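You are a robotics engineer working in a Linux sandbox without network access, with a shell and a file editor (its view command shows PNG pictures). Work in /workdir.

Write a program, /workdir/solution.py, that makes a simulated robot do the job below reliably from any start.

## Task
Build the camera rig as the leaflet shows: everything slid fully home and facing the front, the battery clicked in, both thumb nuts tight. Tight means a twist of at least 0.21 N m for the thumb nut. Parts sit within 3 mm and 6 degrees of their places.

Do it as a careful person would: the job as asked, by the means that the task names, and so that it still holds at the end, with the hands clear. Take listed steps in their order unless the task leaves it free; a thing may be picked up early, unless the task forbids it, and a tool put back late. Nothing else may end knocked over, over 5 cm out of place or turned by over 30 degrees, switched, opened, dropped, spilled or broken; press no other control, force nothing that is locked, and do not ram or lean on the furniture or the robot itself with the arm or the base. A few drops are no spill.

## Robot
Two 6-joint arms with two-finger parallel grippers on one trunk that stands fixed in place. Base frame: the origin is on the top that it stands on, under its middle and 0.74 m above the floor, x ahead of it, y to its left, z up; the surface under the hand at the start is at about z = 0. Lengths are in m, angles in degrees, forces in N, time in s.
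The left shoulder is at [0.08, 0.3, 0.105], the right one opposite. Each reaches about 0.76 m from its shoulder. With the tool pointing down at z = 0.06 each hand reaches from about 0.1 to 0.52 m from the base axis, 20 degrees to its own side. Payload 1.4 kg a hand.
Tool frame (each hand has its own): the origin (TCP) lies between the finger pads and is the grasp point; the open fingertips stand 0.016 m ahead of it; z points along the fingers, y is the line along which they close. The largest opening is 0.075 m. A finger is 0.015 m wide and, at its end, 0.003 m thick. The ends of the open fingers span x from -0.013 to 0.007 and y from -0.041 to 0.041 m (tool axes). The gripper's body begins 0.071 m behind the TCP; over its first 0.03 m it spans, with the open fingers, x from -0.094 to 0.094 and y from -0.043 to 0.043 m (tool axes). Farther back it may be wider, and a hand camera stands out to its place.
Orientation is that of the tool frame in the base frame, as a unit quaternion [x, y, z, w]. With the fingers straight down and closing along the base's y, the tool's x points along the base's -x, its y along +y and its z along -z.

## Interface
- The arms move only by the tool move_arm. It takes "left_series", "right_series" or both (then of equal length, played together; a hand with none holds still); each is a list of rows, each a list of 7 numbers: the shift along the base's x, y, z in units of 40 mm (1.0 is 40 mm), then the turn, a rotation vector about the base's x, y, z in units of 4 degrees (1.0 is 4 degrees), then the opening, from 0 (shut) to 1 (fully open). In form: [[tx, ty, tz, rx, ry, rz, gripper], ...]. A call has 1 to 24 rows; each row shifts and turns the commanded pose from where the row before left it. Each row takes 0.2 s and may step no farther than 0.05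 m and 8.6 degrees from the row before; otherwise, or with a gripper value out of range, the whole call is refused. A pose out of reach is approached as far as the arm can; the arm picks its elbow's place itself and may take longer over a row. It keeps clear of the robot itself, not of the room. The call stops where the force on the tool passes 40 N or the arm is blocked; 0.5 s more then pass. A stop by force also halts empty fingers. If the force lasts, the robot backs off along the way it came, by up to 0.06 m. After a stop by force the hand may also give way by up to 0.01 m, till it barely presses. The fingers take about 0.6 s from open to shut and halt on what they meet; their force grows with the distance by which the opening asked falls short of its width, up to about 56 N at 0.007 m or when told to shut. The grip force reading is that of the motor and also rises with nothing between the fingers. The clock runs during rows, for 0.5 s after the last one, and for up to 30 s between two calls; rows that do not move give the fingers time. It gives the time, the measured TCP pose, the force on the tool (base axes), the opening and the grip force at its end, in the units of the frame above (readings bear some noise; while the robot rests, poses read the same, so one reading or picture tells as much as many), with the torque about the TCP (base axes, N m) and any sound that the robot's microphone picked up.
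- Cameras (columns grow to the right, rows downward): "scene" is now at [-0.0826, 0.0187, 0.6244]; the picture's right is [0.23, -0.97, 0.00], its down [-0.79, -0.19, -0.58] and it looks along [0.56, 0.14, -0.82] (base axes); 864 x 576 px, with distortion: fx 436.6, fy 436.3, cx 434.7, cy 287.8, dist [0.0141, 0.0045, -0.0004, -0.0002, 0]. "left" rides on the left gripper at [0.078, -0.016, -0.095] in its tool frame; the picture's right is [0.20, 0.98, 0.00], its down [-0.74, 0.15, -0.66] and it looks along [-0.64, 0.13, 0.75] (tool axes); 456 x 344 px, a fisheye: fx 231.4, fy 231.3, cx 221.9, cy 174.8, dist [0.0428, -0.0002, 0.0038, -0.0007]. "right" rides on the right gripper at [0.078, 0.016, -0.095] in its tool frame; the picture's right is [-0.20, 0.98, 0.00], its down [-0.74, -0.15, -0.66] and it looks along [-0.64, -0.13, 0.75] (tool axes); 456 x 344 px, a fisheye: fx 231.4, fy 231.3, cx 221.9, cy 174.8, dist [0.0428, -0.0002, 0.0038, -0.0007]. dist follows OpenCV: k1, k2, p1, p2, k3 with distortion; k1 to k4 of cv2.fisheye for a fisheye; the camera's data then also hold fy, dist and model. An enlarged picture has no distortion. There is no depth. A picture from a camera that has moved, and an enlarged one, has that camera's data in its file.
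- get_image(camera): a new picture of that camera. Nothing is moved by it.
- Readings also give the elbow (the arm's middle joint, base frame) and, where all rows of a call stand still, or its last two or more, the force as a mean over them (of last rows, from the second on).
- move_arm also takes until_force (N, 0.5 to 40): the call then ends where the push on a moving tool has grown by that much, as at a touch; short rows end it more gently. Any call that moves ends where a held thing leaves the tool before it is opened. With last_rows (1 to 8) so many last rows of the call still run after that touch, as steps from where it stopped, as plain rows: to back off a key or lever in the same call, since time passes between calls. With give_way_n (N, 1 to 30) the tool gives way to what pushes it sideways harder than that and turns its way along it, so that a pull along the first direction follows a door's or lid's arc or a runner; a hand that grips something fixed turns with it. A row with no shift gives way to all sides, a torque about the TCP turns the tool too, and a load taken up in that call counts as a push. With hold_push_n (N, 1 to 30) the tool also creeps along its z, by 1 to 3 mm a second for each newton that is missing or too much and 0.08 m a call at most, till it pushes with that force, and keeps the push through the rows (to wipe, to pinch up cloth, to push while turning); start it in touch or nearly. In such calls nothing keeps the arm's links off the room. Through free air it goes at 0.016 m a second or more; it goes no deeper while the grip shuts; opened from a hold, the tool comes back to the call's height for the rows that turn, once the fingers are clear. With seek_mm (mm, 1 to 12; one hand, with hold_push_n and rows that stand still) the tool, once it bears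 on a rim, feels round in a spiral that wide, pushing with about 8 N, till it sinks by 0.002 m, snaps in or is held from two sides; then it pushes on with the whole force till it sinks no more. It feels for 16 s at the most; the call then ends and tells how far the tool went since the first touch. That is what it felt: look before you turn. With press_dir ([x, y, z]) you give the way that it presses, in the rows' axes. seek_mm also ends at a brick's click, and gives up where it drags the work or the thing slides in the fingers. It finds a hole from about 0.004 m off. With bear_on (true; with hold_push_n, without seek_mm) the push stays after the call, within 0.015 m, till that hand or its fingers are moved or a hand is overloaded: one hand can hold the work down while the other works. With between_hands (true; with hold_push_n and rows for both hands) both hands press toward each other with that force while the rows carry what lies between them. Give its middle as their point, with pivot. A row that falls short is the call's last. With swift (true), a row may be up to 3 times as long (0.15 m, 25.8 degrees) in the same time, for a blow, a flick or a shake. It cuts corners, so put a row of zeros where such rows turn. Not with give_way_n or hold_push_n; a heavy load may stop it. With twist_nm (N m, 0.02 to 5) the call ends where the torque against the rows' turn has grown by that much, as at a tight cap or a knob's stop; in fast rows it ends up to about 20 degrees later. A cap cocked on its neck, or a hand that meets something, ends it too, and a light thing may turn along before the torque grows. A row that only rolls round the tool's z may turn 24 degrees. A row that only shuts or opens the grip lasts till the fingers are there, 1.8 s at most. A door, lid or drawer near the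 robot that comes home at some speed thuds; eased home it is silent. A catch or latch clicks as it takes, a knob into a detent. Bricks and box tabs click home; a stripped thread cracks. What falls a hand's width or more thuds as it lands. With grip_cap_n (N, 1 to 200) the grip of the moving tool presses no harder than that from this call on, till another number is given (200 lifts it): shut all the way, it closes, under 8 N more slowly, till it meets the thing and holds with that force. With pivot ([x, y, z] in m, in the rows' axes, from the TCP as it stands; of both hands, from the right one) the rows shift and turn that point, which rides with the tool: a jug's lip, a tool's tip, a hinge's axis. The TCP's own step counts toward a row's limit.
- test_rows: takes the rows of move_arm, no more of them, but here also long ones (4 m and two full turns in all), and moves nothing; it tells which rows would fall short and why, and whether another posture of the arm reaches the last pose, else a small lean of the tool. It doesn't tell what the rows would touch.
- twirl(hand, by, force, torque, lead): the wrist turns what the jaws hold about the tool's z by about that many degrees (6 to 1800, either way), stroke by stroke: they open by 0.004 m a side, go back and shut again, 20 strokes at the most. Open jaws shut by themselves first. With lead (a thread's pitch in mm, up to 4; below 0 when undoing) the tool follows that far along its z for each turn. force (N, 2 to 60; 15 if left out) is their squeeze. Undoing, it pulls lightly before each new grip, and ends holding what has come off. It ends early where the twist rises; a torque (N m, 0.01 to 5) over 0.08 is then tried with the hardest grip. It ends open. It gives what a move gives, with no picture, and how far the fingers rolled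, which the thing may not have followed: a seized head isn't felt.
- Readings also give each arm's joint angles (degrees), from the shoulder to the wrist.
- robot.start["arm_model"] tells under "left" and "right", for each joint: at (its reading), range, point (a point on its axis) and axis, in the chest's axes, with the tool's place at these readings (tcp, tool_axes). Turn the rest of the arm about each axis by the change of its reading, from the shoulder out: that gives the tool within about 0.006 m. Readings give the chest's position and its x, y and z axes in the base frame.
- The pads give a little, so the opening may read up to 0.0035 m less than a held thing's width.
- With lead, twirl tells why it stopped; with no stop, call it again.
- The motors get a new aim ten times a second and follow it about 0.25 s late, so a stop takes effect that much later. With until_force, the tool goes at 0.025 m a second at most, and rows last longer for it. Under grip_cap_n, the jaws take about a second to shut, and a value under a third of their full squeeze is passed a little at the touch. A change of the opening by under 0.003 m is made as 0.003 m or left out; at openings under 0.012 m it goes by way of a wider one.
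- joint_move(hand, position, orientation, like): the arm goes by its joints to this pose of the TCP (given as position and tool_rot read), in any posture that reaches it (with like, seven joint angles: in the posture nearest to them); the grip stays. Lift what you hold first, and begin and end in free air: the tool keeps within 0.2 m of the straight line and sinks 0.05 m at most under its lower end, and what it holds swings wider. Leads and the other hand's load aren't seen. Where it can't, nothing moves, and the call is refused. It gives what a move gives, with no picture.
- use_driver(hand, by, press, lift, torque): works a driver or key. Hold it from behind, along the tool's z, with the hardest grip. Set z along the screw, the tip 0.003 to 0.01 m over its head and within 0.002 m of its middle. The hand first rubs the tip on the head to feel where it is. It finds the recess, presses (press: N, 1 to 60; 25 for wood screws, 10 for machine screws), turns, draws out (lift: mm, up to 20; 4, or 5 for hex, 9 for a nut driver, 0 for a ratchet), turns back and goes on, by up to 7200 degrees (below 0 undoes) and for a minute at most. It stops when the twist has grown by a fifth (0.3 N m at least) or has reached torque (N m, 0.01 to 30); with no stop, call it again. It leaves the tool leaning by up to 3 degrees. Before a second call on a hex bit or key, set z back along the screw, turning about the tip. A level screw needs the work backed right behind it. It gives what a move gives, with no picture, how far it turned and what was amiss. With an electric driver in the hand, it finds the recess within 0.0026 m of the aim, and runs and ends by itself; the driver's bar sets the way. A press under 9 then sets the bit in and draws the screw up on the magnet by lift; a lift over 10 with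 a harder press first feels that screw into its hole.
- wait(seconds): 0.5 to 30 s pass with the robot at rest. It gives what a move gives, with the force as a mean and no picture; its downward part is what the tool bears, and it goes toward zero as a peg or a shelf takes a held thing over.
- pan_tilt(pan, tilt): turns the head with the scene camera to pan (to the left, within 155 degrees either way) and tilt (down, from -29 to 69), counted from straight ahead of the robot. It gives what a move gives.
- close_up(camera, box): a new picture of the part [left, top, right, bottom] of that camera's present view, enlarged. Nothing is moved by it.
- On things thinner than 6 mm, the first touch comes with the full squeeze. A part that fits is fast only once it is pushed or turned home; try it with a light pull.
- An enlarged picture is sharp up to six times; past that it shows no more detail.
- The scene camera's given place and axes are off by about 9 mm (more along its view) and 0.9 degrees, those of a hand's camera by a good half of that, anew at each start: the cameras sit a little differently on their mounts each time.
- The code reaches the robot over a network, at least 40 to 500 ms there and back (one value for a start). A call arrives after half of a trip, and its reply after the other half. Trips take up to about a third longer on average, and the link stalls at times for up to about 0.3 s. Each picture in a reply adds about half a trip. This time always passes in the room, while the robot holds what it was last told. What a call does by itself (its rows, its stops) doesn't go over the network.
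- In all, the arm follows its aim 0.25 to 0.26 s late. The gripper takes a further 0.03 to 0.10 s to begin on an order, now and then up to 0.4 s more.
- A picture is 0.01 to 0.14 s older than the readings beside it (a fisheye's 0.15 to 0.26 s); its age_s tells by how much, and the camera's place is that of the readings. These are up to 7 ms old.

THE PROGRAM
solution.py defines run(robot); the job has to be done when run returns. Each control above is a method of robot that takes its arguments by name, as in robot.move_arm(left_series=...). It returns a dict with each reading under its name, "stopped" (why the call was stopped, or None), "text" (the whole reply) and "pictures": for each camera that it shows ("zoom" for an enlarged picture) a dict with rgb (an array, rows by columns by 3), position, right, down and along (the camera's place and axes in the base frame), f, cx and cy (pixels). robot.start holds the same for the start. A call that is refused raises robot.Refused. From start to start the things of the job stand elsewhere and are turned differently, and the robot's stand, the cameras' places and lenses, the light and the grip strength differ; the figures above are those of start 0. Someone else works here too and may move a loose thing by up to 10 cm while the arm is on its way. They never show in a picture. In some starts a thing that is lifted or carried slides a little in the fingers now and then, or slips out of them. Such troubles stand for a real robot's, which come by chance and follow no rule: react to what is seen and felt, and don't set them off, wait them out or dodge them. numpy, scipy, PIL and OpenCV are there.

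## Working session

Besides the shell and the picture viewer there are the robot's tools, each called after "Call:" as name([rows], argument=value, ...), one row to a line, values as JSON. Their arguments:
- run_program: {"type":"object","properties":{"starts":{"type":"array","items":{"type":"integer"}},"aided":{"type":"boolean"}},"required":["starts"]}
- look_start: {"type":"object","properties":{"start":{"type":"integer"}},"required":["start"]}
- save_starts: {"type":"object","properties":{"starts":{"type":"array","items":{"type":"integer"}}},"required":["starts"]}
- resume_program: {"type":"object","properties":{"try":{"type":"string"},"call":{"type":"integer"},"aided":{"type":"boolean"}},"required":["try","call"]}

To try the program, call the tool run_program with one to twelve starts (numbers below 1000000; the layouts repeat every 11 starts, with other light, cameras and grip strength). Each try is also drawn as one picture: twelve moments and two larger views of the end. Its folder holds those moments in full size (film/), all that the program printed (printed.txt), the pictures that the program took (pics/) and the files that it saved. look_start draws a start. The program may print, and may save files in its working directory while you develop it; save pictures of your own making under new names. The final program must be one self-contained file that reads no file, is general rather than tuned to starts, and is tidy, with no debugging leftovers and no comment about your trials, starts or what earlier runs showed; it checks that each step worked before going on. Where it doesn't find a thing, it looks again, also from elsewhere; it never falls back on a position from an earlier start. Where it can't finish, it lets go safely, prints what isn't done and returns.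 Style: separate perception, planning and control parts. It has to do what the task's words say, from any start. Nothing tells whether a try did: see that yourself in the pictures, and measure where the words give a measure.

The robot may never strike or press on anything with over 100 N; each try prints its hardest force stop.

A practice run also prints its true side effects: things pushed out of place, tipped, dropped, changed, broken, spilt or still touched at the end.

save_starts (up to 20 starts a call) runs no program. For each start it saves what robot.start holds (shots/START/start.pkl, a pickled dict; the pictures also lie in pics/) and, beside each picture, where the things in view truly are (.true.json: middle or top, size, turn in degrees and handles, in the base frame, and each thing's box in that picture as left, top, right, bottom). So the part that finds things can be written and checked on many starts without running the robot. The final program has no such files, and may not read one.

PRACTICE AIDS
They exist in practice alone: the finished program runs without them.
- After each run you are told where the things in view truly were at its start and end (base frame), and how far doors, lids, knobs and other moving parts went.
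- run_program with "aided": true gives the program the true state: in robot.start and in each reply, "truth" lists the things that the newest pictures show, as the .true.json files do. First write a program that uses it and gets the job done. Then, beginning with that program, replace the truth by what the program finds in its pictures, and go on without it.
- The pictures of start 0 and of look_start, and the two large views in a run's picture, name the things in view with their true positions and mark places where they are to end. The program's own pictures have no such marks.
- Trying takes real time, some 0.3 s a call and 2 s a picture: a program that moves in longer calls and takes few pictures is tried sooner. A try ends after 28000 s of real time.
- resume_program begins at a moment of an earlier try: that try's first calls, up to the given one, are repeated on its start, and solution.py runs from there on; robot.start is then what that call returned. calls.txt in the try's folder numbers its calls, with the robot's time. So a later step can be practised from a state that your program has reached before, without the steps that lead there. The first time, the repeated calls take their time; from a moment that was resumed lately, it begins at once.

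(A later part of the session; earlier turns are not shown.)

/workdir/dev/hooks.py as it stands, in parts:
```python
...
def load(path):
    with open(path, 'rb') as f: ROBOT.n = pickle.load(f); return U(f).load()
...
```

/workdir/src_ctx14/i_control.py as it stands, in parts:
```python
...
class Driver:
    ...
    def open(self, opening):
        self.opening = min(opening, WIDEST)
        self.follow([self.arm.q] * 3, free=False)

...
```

```bash
cd /workdir; cat src/c_models.py; cat src/e_belief.py
```

```text
# =====================================================================================
# The things of the job. Lengths in mm; x is to the right, -y the front, z = 0 the foot
# =====================================================================================

TABLE_COLOUR = (205, 200, 200)
DARK, SLATE, GREY, WHITE = (62, 62, 64), (100, 100, 104), (175, 172, 175), (215, 215, 220)
RED, GREEN, BLUE, ORANGE = (215, 70, 62), (75, 190, 110), (105, 150, 210), (235, 160, 65)
WOOD, BRASS, PINE, STEEL = (190, 115, 65), (185, 145, 45), (205, 155, 95), (120, 117, 115)
SIDES = (-1, 1)


def span(side, a, b):
    return sorted((side * a, side * b))


def shoe(x, z, half, gap, slot, front, stop, back, height, lip):
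    """A red slide-in shoe that is open to the front."""
    solids = [box((x - half, x + half), (stop, back), (z, z + height), RED)]
    for side in SIDES:
        rail = ((half, front), (half, stop), (gap, stop), (gap, front + 3.5), (gap + 3.5, front))
        solids += [slab([(x + side * a, b) for a, b in rail], (z + lip, z + height), RED),
                   box(sorted((x + side * slot, x + side * half)), (front, stop), (z, z + lip), RED)]
    return solids


def shoe_foot(y):
    """The foot and locking wheel under the light and the microphone."""
    outline = [(i * a, y + j * b) for a, b in ((10, 8.5), (8, 10.5)) for i in SIDES for j in SIDES]
    return [slab(outline, (0, 3.3), GREY, 0.3), Drum((0, y, 3.3), (0, y, 9), 5.5, DARK, drawn=False),
            Drum((0, y, 9), (0, y, 14), 11, DARK, drawn=False)]


def make_models():
    """Each thing's shape; the undrawn solids hide and collide but give no edges."""
    stand = [box(90, 65, (0, 11.5), DARK, 1.5), box(125, (-15.5, 32.1), (31, 40), GREY, 0.7),
             box(28.2, (-63.3, -15.5), (31, 40), GREY, 0.7), Drum((0, 5, 11), (0, 5, 31), 16, DARK, drawn=False),
             *shoe(0, 40, 27.6, 15.7, 20.5, -16.5, 27.2, 32.1, 8.2, 4.5),
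             *[Drum((side * 105, 5, 40), (side * 105, 5, 164), 4, GREY, bevel=0.7) for side in SIDES]]
    bar = [box(125, (-5, 27), (0, 12), GREY, 0.5)]
    for side in SIDES:
        bar += [box(span(side, 29.5, 60.5), (-27, -5), (0, 12), GREY, 0.5),
                Drum((side * 105, 11, -0.02), (side * 105, 11, 12.02), 4.7, STEEL, bevel=0),
                *shoe(side * 45, 12, 15.5, 6.7, 11.5, 0, 22.3, 26.2, 6.2, 4)]
    camera = [box(50, (-4, 36), (10, 42), DARK, 1), box((-50, 10.5), (-4, 36), (42, 69.5), WHITE, 1),
              box((45.1, 50), (-4, 36), (42, 69.5), WHITE, 0.5), box((10.5, 45.1), (-4, 7.6), (42, 69.5), WHITE, 0.5),
              box((10.5, 45.1), (24.3, 36), (42, 69.5), WHITE, 0.5), box(35.5, (36, 36.6), (16, 59.7), DARK, 0),
              Drum((0, -39, 39.5), (0, -22, 39.5), 20, SLATE, bevel=1),
              Drum((0, -22, 39.5), (0, -4, 39.5), 22.1, DARK, bevel=1),
              Drum((-16.3, 22.4, 69.5), (-16.3, 22.4, 71), 9, DARK), Drum((-36.2, 9.7, 69.5), (-36.2, 9.7, 71.3), 4.5, RED),
              box(19.2, (-6, 38), (0, 4.2), DARK, 0.5), box(14, (-4, 36), (4.2, 10), DARK, drawn=False)]
    hood = [*[box(span(side, 24.7, 28), 15, (0, 50), DARK) for side in SIDES],
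            box(24.7, 15, (0, 3.3), DARK), box(24.7, 15, (46.7, 50), DARK),
            Drum((0, -1.2, 25), (0, 14.5, 25), 23.5, DARK, bore=20.2)]
    light = [box(29, (-4.8, 13.5), (16, 59.6), DARK, 1.5), box(23, (-5.1, -4.8), (21, 57), (225, 215, 180), 0),
             box(29, (-13.5, -4.8), (16, 20.3), DARK), *shoe_foot(1.7)]
    for side in SIDES:
        light += [box(span(side, 25.4, 29), (-13.5, -4.8), (20.3, 59), DARK),
                  box(span(side, 21, 25.4), (-13.5, -9.6), (20.3, 59), DARK)]
    microphone = [Drum((0, -42, 34), (0, -1.7, 34), 9.1, GREY, bevel=1), Drum((0, -1.7, 34), (0, 14.5, 34), 13.5, RED, bevel=1),
                  Drum((0, 14.5, 34), (0, 42, 34), 10.2, SLATE, bevel=1), box(5, (1, 11), (14, 22), RED, drawn=False),
                  *shoe_foot(5.8)]
    holder = [box(36, 20, (0, 4.2), PINE, 0.7)]
    for side in SIDES:
        holder += [box(36, span(side, 2.6, 12), (4.2, 22), PINE, 0.7), box(span(side, 26, 36), 2.6, (4.2, 22), PINE, 0.7)]
    plates = []
    for side in SIDES:
        outline = ((-35, 300), (35, 300), (35, 205.3), (30, 200.3), (-30, 200.3), (-35, 205.3))
        plates += [slab([(60 + x, side * y) for x, y in outline], (-1, 0.1), STEEL, 0),
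                   Drum((60, side * 300, 0), (60, side * 300, 160), 46, STEEL, drawn=False),
                   *[Drum((x, side * y, -1), (x, side * y, 0.11), 2.8, TABLE_COLOUR, bevel=0)
                     for x in (40, 80) for y in (210, 250)]]
    board = [(x, y + 0.87 * back, z - 0.5 * back) for x in (-210, 210) for y, z in ((-97, 144), (55, 405)) for back in (0, 2)]
    easel = [Block(board, WHITE, 0), box(228, (-111, 113), (131, 138.5), PINE, 1), box(210, (-94, 99), (138.5, 141), GREY, 0),
             *[box(span(side, 209, 220), (-99, 107), (0, 131), PINE, 1) for side in SIDES],
             Block([(x, y, z) for x in (-170, 170) for y, z in ((-88, 141), (52, 385), (99, 141))], GREY, drawn=False)]
    shapes = dict(
        stand=stand, bar=bar, camera=camera, hood=hood, light=light, microphone=microphone, holder=holder,
        plates=plates, easel=easel,
        filled_holder=holder + [box(25, 2.1, (5, 49), ORANGE), box(13, 2.1, (49, 63), ORANGE, 0.7)],
        windshield=[Drum((0, -15, 15.5), (0, 24.5, 15.5), 15.7, BLUE, bore=9.3, bevel=0),
                    Drum((0, 0, 15.5), (0, 26, 15.5), 14.3, BLUE, bore=10.1, bevel=0), Ball((0, -26, 15.5), (0, -4, 15.5), 15.7, BLUE),
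                    Drum((0, -26.05, 15.5), (0, -25, 15.5), 1, (10, 15, 25), bevel=0)],
        filter=[box(25, 2.1, (0, 44), ORANGE), box(13, 2.1, (44, 58), ORANGE, 0.7)],
        battery=[box(17, 8, (0, 28.6), DARK, 0.7), box(17, 8, (28.6, 43), GREEN, 1.2)],
        grip=[Drum((0, 0, 0), (0, 0, 95), 14.5, WOOD, bore=4.8, bevel=1.4)],
        nut=[Drum((0, 0, 6), (0, 0, 15), 14.2, BRASS, bore=4, bevel=1.2), Drum((0, 0, 0), (0, 0, 6), 8.5, BRASS, bore=4)])
    return {name: Model(solids) for name, solids in shapes.items()}


def make_finger(side):
    """A finger in the tool's axes; its tip touches the plane y = 0."""
    def section(z, back, thick):
        front, inner = 7 + 1.5 * (16 - z) / 66, -0.2 + 2.6 * (16 - z) / 66
        return [(x, side * y, z) for x in (front, back) for y in (inner, thick)]

    tip, bend, kink = section(16, -3.5, 3.1), section(2, -18.1, 5.4), section(-11, -28.2, 7.5)
    middle, root, plate = section(-35, -46.9, 17.3), section(-50, -62, 23.4), section(-70, -96, 24)
    return Model([Block(tip + bend + kink, STEEL, 0), Block(kink + middle, STEEL, 0),
                  Block(middle + root, STEEL, drawn=False), Block(section(-50, -96, 24) + plate, STEEL, drawn=False)])


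def make_palm(hand):
    """The gripper's body and its camera, in the tool's axes."""
    y = -17 if hand == "left" else 17
    return Model([box((-96, 7), 43, (-91, -62), STEEL, drawn=False), box((-96, -70), 16, (-116, -88), STEEL, drawn=False),
                  Drum((-44, 0, -88), (-44, 0, -196), 30, STEEL, drawn=False),
                  Drum((-20, y / 2, -120), (80, y, -108), 7, STEEL, drawn=False),
                  Drum((85, y - 15, -106), (85, y + 15, -106), 17, STEEL, drawn=False)])


MODELS = make_models()
FINGERS = [make_finger(side) for side in SIDES]
PALMS = {hand: make_palm(hand) for hand in HANDS}
POLE = Model([Drum((0, 0, 0), (0, 0, 45), 52, STEEL, drawn=False), Drum((0, 0, 0), (0, 0, 560), 28, STEEL, drawn=False)])
MOUNTS = [Model([box((20, 100), span(side, 193, 407), (0, 66), STEEL, drawn=False)]) for side in SIDES]
KEEP_OUT = MOUNTS + [Model([Drum((0, 0, 0), (0, 0, 50), 57, STEEL, drawn=False), Drum((0, 0, 0), (0, 0, 560), 36, STEEL, drawn=False)])]


# =====================================================================================
# Perception: one Kalman filter for the arms, the cameras and the things
# =====================================================================================

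def adjoint(T):
    """Takes a twist from the axes of a pose to the axes that the pose is given in."""
    x, y, z = T[:3, 3]
    A = np.zeros((6, 6))
    A[:3, :3] = A[3:, 3:] = T[:3, :3]
    A[:3, 3:] = np.array([[0, -z, y], [z, 0, -x], [-y, x, 0]]) @ T[:3, :3]
    return A


def scatter(deviations, axes):
    """The covariance of a frame's twist, from its deviations about some axes within the frame."""
    root = adjoint(axes) * deviations
    return root @ root.T


class Belief:
    """The joint covariance of the errors of all frames."""

    def __init__(self):
        self.owners, self.covariance = [], np.zeros((0, 0))

    def add(self, owner, deviations):
        first = len(self.covariance)
        self.owners.append(owner)
        self.covariance = np.pad(self.covariance, (0, len(deviations)))
        slots = slice(first, len(self.covariance))
        self.covariance[slots, slots] = np.diag(deviations ** 2)
        return slots

    def transform(self, slots, rows):
        """Makes some unknowns stand for the given combinations of all unknowns."""
        self.covariance[slots] = rows @ self.covariance
        self.covariance[:, slots] = self.covariance @ rows.T

    def scale(self, slots, factor):
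        self.covariance[slots] *= factor
        self.covariance[:, slots] *= factor

    def update(self, frame, origin, seen, information, pull):
        """Takes in a measurement of a frame's pose against an origin, as a twist from the pose `seen`."""
        total = np.zeros(len(self.covariance))
        for _ in range(2):
            slopes = frame.slopes(origin)
            across = self.covariance @ slopes.T
            gain = across @ np.linalg.inv(np.eye(6) + information @ slopes @ across)
            present = pose_twist(inv(seen) @ frame.pose_in(origin))
            step = gain @ (pull + information @ (slopes @ total - present)) - total
            for owner in self.owners:
                owner.nudge(step[owner.slots])
            total += step
        self.covariance = self.covariance - gain @ information @ across.T
        self.covariance = (self.covariance + self.covariance.T) / 2


class Frame:
    """A pose that is fixed to a parent (None: the table) and is known up to a small twist."""

    def __init__(self, belief, parent, local, deviations):
        self.belief, self.parent, self.local = belief, parent, local
        self.slots = belief.add(self, deviations)

    def pose(self):
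        return self.local if self.parent is None else self.parent.pose() @ self.local

    def pose_in(self, origin):
        return self.pose() if origin is None else inv(origin.pose()) @ self.pose()

    def twists(self):
        """How the frame moves, in base axes, with each unknown of the belief."""
        twists = np.zeros((6, len(self.belief.covariance))) if self.parent is None else self.parent.twists()
        twists[:, self.slots] += adjoint(self.pose())
        return twists

    def slopes(self, origin):
        """How the frame moves against an origin, in its own axes, with each unknown."""
        return adjoint(inv(self.pose())) @ (self.twists() - (0 if origin is None else origin.twists()))

    def doubt(self, origin):
        slopes = self.slopes(origin)
        return slopes @ self.belief.covariance @ slopes.T

    def nudge(self, step):
        self.local = self.local @ twist_pose(step)

    def attach(self, parent):
        """Lets the frame move with another parent from now on."""
        self.belief.transform(self.slots, self.slopes(parent))
        self.parent, self.local = parent, self.pose_in(parent)

    def place(self, parent, local, deviations):
        """Forgets where the frame was."""
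        self.parent, self.local = parent, local
        self.belief.scale(self.slots, 0.0)
        self.loosen(deviations)

    def relabel(self, symmetry):
        """Describes the same thing by axes that are turned by one of its symmetries."""
        rows = np.zeros((6, len(self.belief.covariance)))
        rows[:, self.slots] = adjoint(inv(symmetry))
        self.belief.transform(self.slots, rows)
        self.local = self.local @ symmetry

    def loosen(self, deviations, axes=np.eye(4)):
        """Allows for an unseen motion, given about some axes within the frame."""
        self.belief.covariance[self.slots, self.slots] += scatter(deviations, axes)

    def expect(self, origin, local, deviations, axes=np.eye(4)):
        """Takes in that the frame has about this pose against an origin."""
        root = adjoint(inv(axes)) / deviations[:, None]
        self.belief.update(self, origin, local, root.T @ root, np.zeros(6))


class Links:
    """The chain of an arm. Unknown are its footing, each joint's zero, and how each bends under its load."""

    MASSES = np.array([1.47, 0.98, 0.47, 0.4, 0.7])
    BACKLASH = 0.12 * DEG

    def __init__(self, belief, kinematics, q):
        self.kinematics, self.q, self.play = kinematics, q, 0.0
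        self.base = Frame(belief, None, pose(kinematics.base, rot(-0.8 * DEG * Y)),
                          spread_of([30, 15, 15], [0.35, 0.4, 0.15]))
        self.errors = DEG * np.array([0, 0.25, 0.35, 0, 0, 0, 0, 0.045, 0.02, 0.47, 1.2, 0])
        self.slots = belief.add(self, DEG * np.array([0.4, 0.4, 0.7, 2.5, 1.4, 2.5, 0, 0.02, 0.03, 0.2, 0.3, 0.4]))

    def read(self, q):
        self.play = np.clip(self.play + q[0] - self.q[0], -self.BACKLASH, self.BACKLASH)
        self.q = q

    def gravity(self, q):
        """The torque that the arm's own weight puts on each joint."""
        points, axes, T = self.kinematics.chain(q)
        hand = T[..., :3, 3] - 0.04 * T[..., :3, 0] - 0.1 * T[..., :3, 2]
        centres = np.concatenate([(points[..., 1:4, :] + points[..., 2:5, :]) / 2, points[..., 4:5, :], hand[..., None, :]], -2)
        carried = np.triu(np.ones((6, 6)))[:, 1:] * self.MASSES * 9.81
        moment = carried @ centres - carried.sum(1)[:, None] * points
        return moment[..., 0] * axes[..., 1] - moment[..., 1] * axes[..., 0]

    def bends(self, q):
        """True joint angles less the read ones."""
        return self.errors[:6] + self.errors[6:] * self.gravity(q)

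    def footing(self):
        return self.base.pose() @ pose(-self.kinematics.base)

    def true_angles(self):
        return self.q + self.bends(self.q) - self.play * np.eye(6)[0]

    def pose(self):
        return self.footing() @ self.kinematics.tool(self.true_angles())

    def twists(self):
        points, axes, _ = self.kinematics.chain(self.true_angles())
        joints = adjoint(self.footing()) @ np.hstack([np.cross(points, axes), axes]).T
        twists = self.base.twists()
        twists[:, self.slots] += np.hstack([joints, joints * self.gravity(self.q)])
        return twists

    def nudge(self, step):
        self.errors = self.errors + step


class Slack(Frame):
    """What the chain's model leaves out; it changes as the arm moves."""

    SIZE = spread_of(1.0, 0.3)

    def __init__(self, belief, links):
        super().__init__(belief, links, np.eye(4), self.SIZE)

    def fade(self, travel):
        keep = math.exp(-travel / 0.2 - min(travel / 0.05, 0.06))
        self.local = twist_pose(keep * pose_twist(self.local))
        self.belief.scale(self.slots, keep)
        self.loosen(self.SIZE * math.sqrt(1 - keep ** 2))


class Body(Frame):
    """One of the things. `grasp` tells how it is held and `joint` where it has been fitted.

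    A thing is `astray` till it is found, and `tumbled` if it may lie in any way.
    Its `certainty` is the evidence against its facing another way.
    `found_from` is the eye that found it, till a look from another side has borne that out.
    """

    def __init__(self, belief, kind, local, deviations):
        super().__init__(belief, None, local, deviations)
        self.kind, self.model = kind, MODELS[kind]
        self.grasp, self.pressed_to, self.joint, self.setbacks = None, 0.0, None, 0
        self.astray, self.tumbled, self.certainty, self.found_from = True, False, 0.0, None

    def relabel(self, symmetry):
        super().relabel(symmetry)
        if self.grasp is not None:
            self.grasp = self.grasp._replace(tool=inv(symmetry) @ self.grasp.tool)

    def centre(self):
        return apply(self.pose(), self.model.centre)

    def pieces(self):
        """The thing's shape; foam is as flat as the fingers press it."""
        if self.grasp is None or not self.grasp.pinch.soft:
            return [(self.model, np.eye(4))]
        axes, share = pose(self.model.centre, self.grasp.tool[:3, :3]), (self.pressed_to + 0.6 * MM) / self.grasp.width()
        return [(self.model, axes @ np.diag([1, np.clip(share, 0.4, 1), 1, 1]) @ inv(axes))]

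    def level_axes(self):
        """Axes at the thing's middle that lie like those of the base."""
        return pose(self.model.centre, self.pose()[:3, :3].T)

    def was_seen(self):
        return self.centre()[2] > -0.5

    def play(self):
        """How the thing may have moved unseen: in the fingers, on its host or on the table."""
        if self.grasp is not None:
            return scatter(spread_of([4, 0.1, 4], [0.2, 7, 0.2]), self.grasp.pads())
        if self.parent is not None:
            way = 0.0 if self.joint is None else np.abs(self.joint.way)
            return scatter(spread_of(1 + 3 * way, 1.5), pose(self.model.centre))
        return scatter(spread_of([4, 4, 0.05], [0.05, 0.05, 4]), self.level_axes())
```

```bash
cd /workdir; cat dev/g1.py; cat dev/c1.py; python3 - <<'E'
import pickle
L=pickle.load(open('out/grip_pics.pkl','rb'))
L.sort(key=lambda e:-e[5])
for e in L[:30]: print(e)
E
```

```text
exec(open('dev/c1.py').read())
import glob,re
def pics(run):
    calls=[int(l.split()[0]) for l in open(f'runs/{run}/calls.txt') if re.search('get_image|close_up',l)]
    fs=sorted(glob.glob(f'runs/{run}/pics/*.png'),key=lambda f:int(os.path.basename(f).split('_')[0]))[3:]
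    assert len(calls)==len(fs),(len(calls),len(fs))
    return dict(zip(calls,fs))
def view_of(f):
    d=json.load(open(f[:-3]+'json')); d['rgb']=cv2.imread(f)[:,:,::-1].copy(); return View(d,'x')
if __name__=='__main__':
  out=[]
  for run in sorted(os.path.basename(r) for r in glob.glob('runs/084_start*')):
    P=pics(run); lay=LAYOUTS[str(int(run[-3:])%11)]
    grips=[np.array(t['centre']) for t in lay if 'grip' in t['name']]
    for l in open(f'runs/{run}/log.txt'):
        m=re.match(r'(\d+) +see (\w) grip ([\d.]+) (\d+)mm',l)
        if not m or int(m[4])<300 or float(m[3])<0.9: continue
        f=P.get(int(m[1]))
        if not f or 'zoom' not in f: continue
        v=view_of(f); out.append((run,int(m[1]),m[2],f,float(m[3]),int(m[4])))
  print(len(out)); pickle.dump(out,open('out/grip_pics.pkl','wb'))
import sys; sys.path.insert(0,'/workdir/dev')
exec(open('dev/env.py').read())
import pickle, json
CFG={}; LAYOUTS=json.load(open('dev/layouts.json'))
os.chdir('/tmp'); exec(open('/workdir/dev/hooks.py').read()); os.chdir('/workdir')
class Dummy: start=None; Refused=Exception
ROBOT=Counted(Dummy())
CFG['draw']=0
def pic_of(d): return dict(d['pic'],rgb=cv2.imdecode(d['pic']['jpg'],1))
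def offline(run):
    S,D=pickle.load(open(f'runs/{run}/data.pkl','rb')); r=Dummy(); r.start=S; return Counted(r),D
def set_arms(w,d):
    for a,q,p in zip(w.arms,d['q'],d['play']):
        a.tool.fade(stride(a.q,q)); a.links.read(q); a.links.play=p; a.q=q
RUNS=[f'033_start{n}' for n in [110,*range(100,110),9]]
('084_start147', 67, 'r', 'runs/084_start147/pics/081_zoom.png', 0.91, 355)
('084_start150', 70, 'l', 'runs/084_start150/pics/083_zoom.png', 0.95, 355)
('084_start150', 43, 'l', 'runs/084_start150/pics/048_zoom.png', 0.99, 354)
('084_start149', 53, 'l', 'runs/084_start149/pics/062_zoom.png', 0.93, 353)
('084_start149', 361, 'l', 'runs/084_start149/pics/401_zoom.png', 0.92, 353)
('084_start151', 298, 'r', 'runs/084_start151/pics/336_zoom.png', 1.02, 353)
('084_start151', 361, 'r', 'runs/084_start151/pics/402_zoom.png', 0.92, 353)
('084_start143', 51, 'l', 'runs/084_start143/pics/057_zoom.png', 1.08, 352)
('084_start148', 431, 'l', 'runs/084_start148/pics/467_zoom.png', 0.93, 352)
('084_start153', 77, 'l', 'runs/084_start153/pics/092_zoom.png', 1.06, 352)
('084_start154', 76, 'l', 'runs/084_start154/pics/090_zoom.png', 1.09, 352)
('084_start145', 335, 'l', 'runs/084_start145/pics/372_zoom.png', 0.91, 351)
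('084_start145', 337, 'l', 'runs/084_start145/pics/374_zoom.png', 0.95, 351)
('084_start148', 152, 'l', 'runs/084_start148/pics/166_zoom.png', 0.98, 351)
('084_start151', 296, 'r', 'runs/084_start151/pics/334_zoom.png', 1.02, 351)
('084_start143', 60, 'r', 'runs/084_start143/pics/070_zoom.png', 1.09, 350)
('084_start146', 355, 'l', 'runs/084_start146/pics/391_zoom.png', 1.0, 350)
('084_start147', 345, 'l', 'runs/084_start147/pics/385_zoom.png', 0.96, 350)
('084_start148', 108, 'r', 'runs/084_start148/pics/117_zoom.png', 1.09, 350)
('084_start148', 293, 'l', 'runs/084_start148/pics/321_zoom.png', 1.05, 350)
('084_start150', 59, 'r', 'runs/084_start150/pics/069_zoom.png', 1.06, 350)
('084_start151', 60, 'l', 'runs/084_start151/pics/070_zoom.png', 1.0, 350)
('084_start152', 73, 'l', 'runs/084_start152/pics/087_zoom.png', 1.01, 350)
('084_start144', 51, 'l', 'runs/084_start144/pics/057_zoom.png', 1.12, 349)
('084_start144', 371, 'l', 'runs/084_start144/pics/411_zoom.png', 0.97, 349)
('084_start146', 93, 'r', 'runs/084_start146/pics/106_zoom.png', 0.95, 349)
('084_start146', 101, 'l', 'runs/084_start146/pics/116_zoom.png', 1.0, 349)
('084_start148', 295, 'l', 'runs/084_start148/pics/324_zoom.png', 1.16, 349)
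('084_start152', 276, 'r', 'runs/084_start152/pics/311_zoom.png', 1.11, 349)
('084_start153', 312, 'r', 'runs/084_start153/pics/349_zoom.png', 0.9, 349)
```

```bash
cd /workdir; cat src/b_solids.py
```

```text
# =====================================================================================
# Solids: the shapes that the parts are modelled from
# =====================================================================================

class Block:
    """The convex hull of some corners (mm), with a colour and rounded edges."""

    def __init__(self, corners, colour, bevel=0.4, drawn=True):
        self.corners = np.asarray(corners, float) * MM
        self.colour, self.bevel, self.drawn = colour, bevel * MM, drawn
        planes = ConvexHull(self.corners).equations
        self.planes = planes[np.unique(planes.round(5) + 0.0, axis=0, return_index=True)[1]]

    def distance(self, points):
        return (points @ self.planes[:, :3].T + self.planes[:, 3]).max(-1)

    def edges(self, step):
        """Points on the edges with their tangents and the normals of both faces."""
        on = np.abs(self.corners @ self.planes[:, :3].T + self.planes[:, 3]) < 1e-6
        for a, b in itertools.combinations(range(len(self.planes)), 2):
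            ends = self.corners[on[:, a] & on[:, b]]
            if len(ends) < 2 or self.planes[a, :3] @ self.planes[b, :3] > 0.95:
                continue
            tangent = unit(np.cross(self.planes[a, :3], self.planes[b, :3]))
            first, last = ends[np.argmin(ends @ tangent)], ends[np.argmax(ends @ tangent)]
            count = max(1, int(np.linalg.norm(last - first) / step + 0.01))
            points = first + ((np.arange(count) + 0.5) / count)[:, None] * (last - first)
            yield points, tangent, self.planes[a, :3], self.planes[b, :3]

    def faces(self, step):
        spans = [np.arange(a, b + step, step) for a, b in zip(self.corners.min(0), self.corners.max(0))]
        grid = np.stack(np.meshgrid(*spans), -1).reshape(-1, 3)
        for plane in self.planes:
            height = grid @ plane[:3] + plane[3]
            points = (grid - height[:, None] * plane[:3])[np.abs(height) < 0.55 * step]
            yield points[self.distance(points) < 1e-6]


class Drum:
    """A cylinder or tube (mm) between two points on its axis."""

    def __init__(self, start, end, radius, colour, bore=0.0, bevel=0.4, drawn=True):
        self.start, self.end = np.asarray(start, float) * MM, np.asarray(end, float) * MM
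        self.radius, self.bore, self.bevel = radius * MM, bore * MM, bevel * MM
        self.colour, self.drawn = colour, drawn
        self.axis, self.length = unit(self.end - self.start), np.linalg.norm(self.end - self.start)
        self.u = unit(np.cross(self.axis, X if abs(self.axis[0]) < 0.9 else Y))
        self.v = np.cross(self.axis, self.u)
        ring = self.ring(12)[0] * self.radius * 1.03
        self.corners = np.vstack([self.start + ring, self.end + ring])

    def ring(self, count):
        angle = (np.arange(count)[:, None] + 0.5) * 2 * math.pi / count
        return np.cos(angle) * self.u + np.sin(angle) * self.v, np.cos(angle) * self.v - np.sin(angle) * self.u

    def distance(self, points):
        along = (points - self.start) @ self.axis
        radial = np.linalg.norm(points - self.start - along[..., None] * self.axis, axis=-1)
        beyond, aside = np.maximum(-along, along - self.length), radial - self.radius
        return np.where((beyond > 0) & (aside > 0), np.hypot(beyond, aside), np.maximum(beyond, aside))

    def edges(self, step):
        for radius, outward in ((self.radius, 1), (self.bore, -1)):
            if radius > 0:
                normals, tangents = self.ring(max(10, int(2 * math.pi * radius / step)))
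                yield self.start + radius * normals, tangents, outward * normals, -self.axis
                yield self.end + radius * normals, tangents, outward * normals, self.axis

    def faces(self, step):
        for along in np.arange(step, self.length, step):
            yield self.start + along * self.axis + self.radius * self.ring(int(7 * self.radius / step) + 3)[0]
        for radius, end in itertools.product(np.arange(self.bore, self.radius, step), (self.start, self.end)):
            yield end + radius * self.ring(int(7 * radius / step) + 1)[0]

    def flanks(self, eye, step):
        """Points on the outlines that the round side shows to an eye, and their tangents."""
        toward = eye - self.start
        toward = toward - (toward @ self.axis) * self.axis
        share = self.radius / np.linalg.norm(toward)
        if share >= 1:
            return np.zeros((0, 3)), np.zeros((0, 3))
        toward = unit(toward)
        sides = share * toward + np.outer([-1, 1], math.sqrt(1 - share ** 2) * np.cross(self.axis, toward))
        count = max(1, int(self.length / step + 0.01))
        line = self.start + ((np.arange(count) + 0.5) / count * self.length)[:, None] * self.axis
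        return np.tile(line, (2, 1)) + self.radius * np.repeat(sides, count, 0), np.tile(self.axis, (2 * count, 1))

    def cast(self, eye, rays):
        """Distances to the first hits of rays from one eye, and the normals there."""
        o = eye - self.start
        oa, ra = o @ self.axis, rays @ self.axis
        op, rp = o - oa * self.axis, rays - ra[:, None] * self.axis
        a, b = (rp * rp).sum(1) + 1e-12, rp @ op
        ra = np.where(np.abs(ra) < 1e-9, 1e-9, ra)
        ends = np.stack([-oa / ra, (self.length - oa) / ra])

        def crossing(radius):
            square = b * b - a * (op @ op - radius ** 2)
            root = np.sqrt(np.maximum(square, 0))
            return np.where(square > 0, (-b - root) / a, np.inf), (-b + root) / a

        enter, leave = crossing(self.radius)
        on_end = ends.min(0) > enter
        t, leave = np.maximum(enter, ends.min(0)), np.minimum(leave, ends.max(0))
        sign = np.ones(len(rays))
        if self.bore > 0:
            hole_in, hole_out = crossing(self.bore)
            inside = (t > hole_in) & (t < hole_out)
            t, on_end, sign = np.where(inside, hole_out, t), on_end & ~inside, np.where(inside, -1, 1)
        hit = (t < leave) & (t > 0)
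        radial = sign[:, None] * unit(op + np.where(hit, t, 0)[:, None] * rp)
        return np.where(hit, t, np.inf), np.where(on_end[:, None], -np.sign(ra)[:, None] * self.axis, radial)


class Ball(Drum):
    """The ellipsoid that fills a drum."""

    def __init__(self, start, end, radius, colour):
        super().__init__(start, end, radius, colour)
        self.middle = (self.start + self.end) / 2
        self.shape = np.array([self.radius * self.u, self.radius * self.v, self.length / 2 * self.axis])
        self.to_sphere = np.linalg.inv(self.shape)

    def edges(self, step):
        return ()

    def flanks(self, eye, step):
        eye = (eye - self.middle) @ self.to_sphere
        normals, tangents = Drum(0 * eye, eye, 1, None).ring(int(2 * math.pi * self.radius / step))
        points = eye / (eye @ eye) + math.sqrt(max(0.0, 1 - 1 / (eye @ eye))) * normals
        return self.middle + points @ self.shape, unit(tangents @ self.shape)

    def cast(self, eye, rays):
        eye, rays = (eye - self.middle) @ self.to_sphere, rays @ self.to_sphere
        a, b = (rays * rays).sum(1), rays @ eye
        square = b * b - a * (eye @ eye - 1)
        t = (-b - np.sqrt(np.maximum(square, 0))) / a
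        return np.where((square > 0) & (t > 0), t, np.inf), unit((eye + t[:, None] * rays) @ self.to_sphere.T)


def box(x, y, z, colour, bevel=0.4, drawn=True):
    """A block from its spans in mm; a single number stands for plus and minus that much."""
    spans = [(-s, s) if np.isscalar(s) else s for s in (x, y, z)]
    return Block(list(itertools.product(*spans)), colour, bevel, drawn)


def slab(outline, z, colour, bevel=0.4, drawn=True):
    """An upright prism on a convex outline."""
    return Block([(x, y, h) for x, y in outline for h in z], colour, bevel, drawn)


class Model:
    """A rigid thing made of solids."""

    STEP = 1.5 * MM

    def __init__(self, solids):
        self.blocks = [s for s in solids if isinstance(s, Block)]
        self.drums = [s for s in solids if isinstance(s, Drum)]
        self.solids = self.blocks + self.drums
        self.colours = np.array([s.colour for s in self.solids], float)
        self.corners = np.vstack([s.corners for s in self.solids])
        self.low, self.high = self.corners.min(0), self.corners.max(0)
        self.centre = (self.low + self.high) / 2
        self.radius = np.linalg.norm(self.corners - self.centre, axis=1).max()
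        self.planes = np.zeros((max([len(b.planes) for b in self.blocks] + [1]), len(self.blocks), 4), np.float32)
        for i, block in enumerate(self.blocks):
            self.planes[:, i] = np.resize(block.planes, (len(self.planes), 4))
        self._creases, self._skins = None, {}

    def distance(self, points):
        """A lower bound of the distance of points from the model; negative inside."""
        found = [drum.distance(points) for drum in self.drums]
        if self.blocks:
            heights = self.planes[..., :3] @ points.T.astype(np.float32) + self.planes[..., 3:]
            found.append(heights.max(0).min(0))
        return np.maximum(np.min(found, axis=0), self.box_distance(points))

    def box_distance(self, points):
        outside = np.abs(points - self.centre) - (self.high - self.low) / 2
        return np.linalg.norm(np.maximum(outside, 0), axis=-1) + np.minimum(outside.max(-1), 0)

    def skin(self, step):
        """Points all over the surface, about a step apart, in compact groups of 16."""
        if step not in self._skins:
            points = np.vstack([block.corners for block in self.blocks]
                               + [edge[0] for solid in self.solids for edge in solid.edges(step)]
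                               + [face for solid in self.solids for face in solid.faces(step)])
            points = points[self.distance(points) > -0.1 * MM]
            todo, groups = [points[np.unique(np.floor(points / (0.8 * step)), axis=0, return_index=True)[1]]], []
            while todo:
                group = todo.pop()
                if len(group) <= 16:
                    groups.append(np.resize(group, (16, 3)))
                else:
                    order = np.argsort(group[:, np.ptp(group, axis=0).argmax()])
                    todo += np.split(group[order], [16 * ((len(group) + 15) // 32)])
            self._skins[step] = np.array(groups)
        return self._skins[step]

    def creases(self):
        if self._creases is None:
            rows = [np.zeros((0, 13))]
            for solid in self.solids:
                for points, *vectors in solid.edges(self.STEP) if solid.drawn else ():
                    rows.append(np.hstack([points] + [np.broadcast_to(v, points.shape) for v in vectors]
                                          + [np.full((len(points), 1), solid.bevel)]))
            self._creases = np.vstack(rows)
        return self._creases

    def outline(self, eye):
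        """Points where an eye may see an edge: on the sharp shape, on the rounded one, and their tangents."""
        rows = self.creases()
        points, tangents, one, two, bevel = rows[:, :3], rows[:, 3:6], rows[:, 6:9], rows[:, 9:12], rows[:, 12:]
        sight = eye - points
        sees_one, sees_two = (sight * one).sum(1) > 0, (sight * two).sum(1) > 0
        middle = unit(one + two)
        grazing = unit(np.cross(tangents, sight))
        grazing *= np.sign((grazing * middle).sum(1))[:, None]
        core = points - bevel * middle / np.maximum((middle * one).sum(1), 0.5)[:, None]
        rounded = core + bevel * np.where((sees_one & sees_two)[:, None], middle, grazing)
        keep = sees_one | sees_two
        found = [(points[keep], rounded[keep], tangents[keep])]
        for drum in self.drums:
            if drum.drawn:
                flank, along = drum.flanks(eye, self.STEP)
                found.append((flank, flank, along))
        return [np.vstack(column) for column in zip(*found)]

    def cast(self, eye, rays):
        """First hits of rays from one eye: distances, normals and the solids' numbers."""
        t, normals, which = np.full(len(rays), np.inf), np.zeros((len(rays), 3)), np.zeros(len(rays), int)
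        toward = self.centre - eye
        near = np.flatnonzero(toward @ toward - np.maximum(rays @ toward, 0) ** 2 < self.radius ** 2)
        if not len(near):
            return t, normals, which
        rays, every = rays[near], np.arange(len(near))
        if self.blocks:
            slope = self.planes[..., :3] @ rays.T.astype(np.float32)
            slope[np.abs(slope) < 1e-9] = 1e-9
            cross = -(self.planes[..., :3] @ eye + self.planes[..., 3]).astype(np.float32)[..., None] / slope
            entering = np.where(slope < 0, cross, -np.inf)
            enter, leave = entering.max(0), np.where(slope > 0, cross, np.inf).min(0)
            enter[(enter >= leave) | (enter <= 0)] = np.inf
            block = enter.argmin(0)
            t[near], which[near] = enter[block, every], block
            normals[near] = self.planes[entering[:, block, every].argmax(0), block, :3]
        for i, drum in enumerate(self.drums):
            toward = (drum.start + drum.end) / 2 - eye
            close = toward @ toward - (rays @ toward) ** 2 < drum.radius ** 2 + drum.length ** 2 / 4
            if close.any():
                hit, normal = drum.cast(eye, rays[close])
                first = hit < t[near[close]] + 1e-5
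                index = near[close][first & np.isfinite(hit)]
                first &= np.isfinite(hit)
                t[index], normals[index], which[index] = hit[first], normal[first], len(self.blocks) + i
        return t, normals, which
```

```bash
cd /workdir; python3 - <<'E'
import pickle,cv2,numpy as np
L=pickle.load(open('out/grip_pics.pkl','rb'))
sel=[e for e in L if (e[0],e[1]) in [('084_start149',361),('084_start151',298),('084_start148',431),('084_start145',335),('084_start146',355),('084_start148',295),('084_start152',276),('084_start144',371)]]
ims=[cv2.resize(cv2.imread(e[3]),(450,450)) for e in sel]
print([cv2.imread(e[3]).shape for e in sel])
cv2.imwrite('out/a.png',np.vstack([np.hstack(ims[:4]),np.hstack(ims[4:8])]))
print(sel)
E
```

```text
[(456, 456, 3), (456, 456, 3), (456, 456, 3), (456, 456, 3), (456, 456, 3), (456, 456, 3), (456, 456, 3), (456, 456, 3)]
[('084_start144', 371, 'l', 'runs/084_start144/pics/411_zoom.png', 0.97, 349), ('084_start145', 335, 'l', 'runs/084_start145/pics/372_zoom.png', 0.91, 351), ('084_start146', 355, 'l', 'runs/084_start146/pics/391_zoom.png', 1.0, 350), ('084_start148', 295, 'l', 'runs/084_start148/pics/324_zoom.png', 1.16, 349), ('084_start148', 431, 'l', 'runs/084_start148/pics/467_zoom.png', 0.93, 352), ('084_start149', 361, 'l', 'runs/084_start149/pics/401_zoom.png', 0.92, 353), ('084_start151', 298, 'r', 'runs/084_start151/pics/336_zoom.png', 1.02, 353), ('084_start152', 276, 'r', 'runs/084_start152/pics/311_zoom.png', 1.11, 349)]
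```

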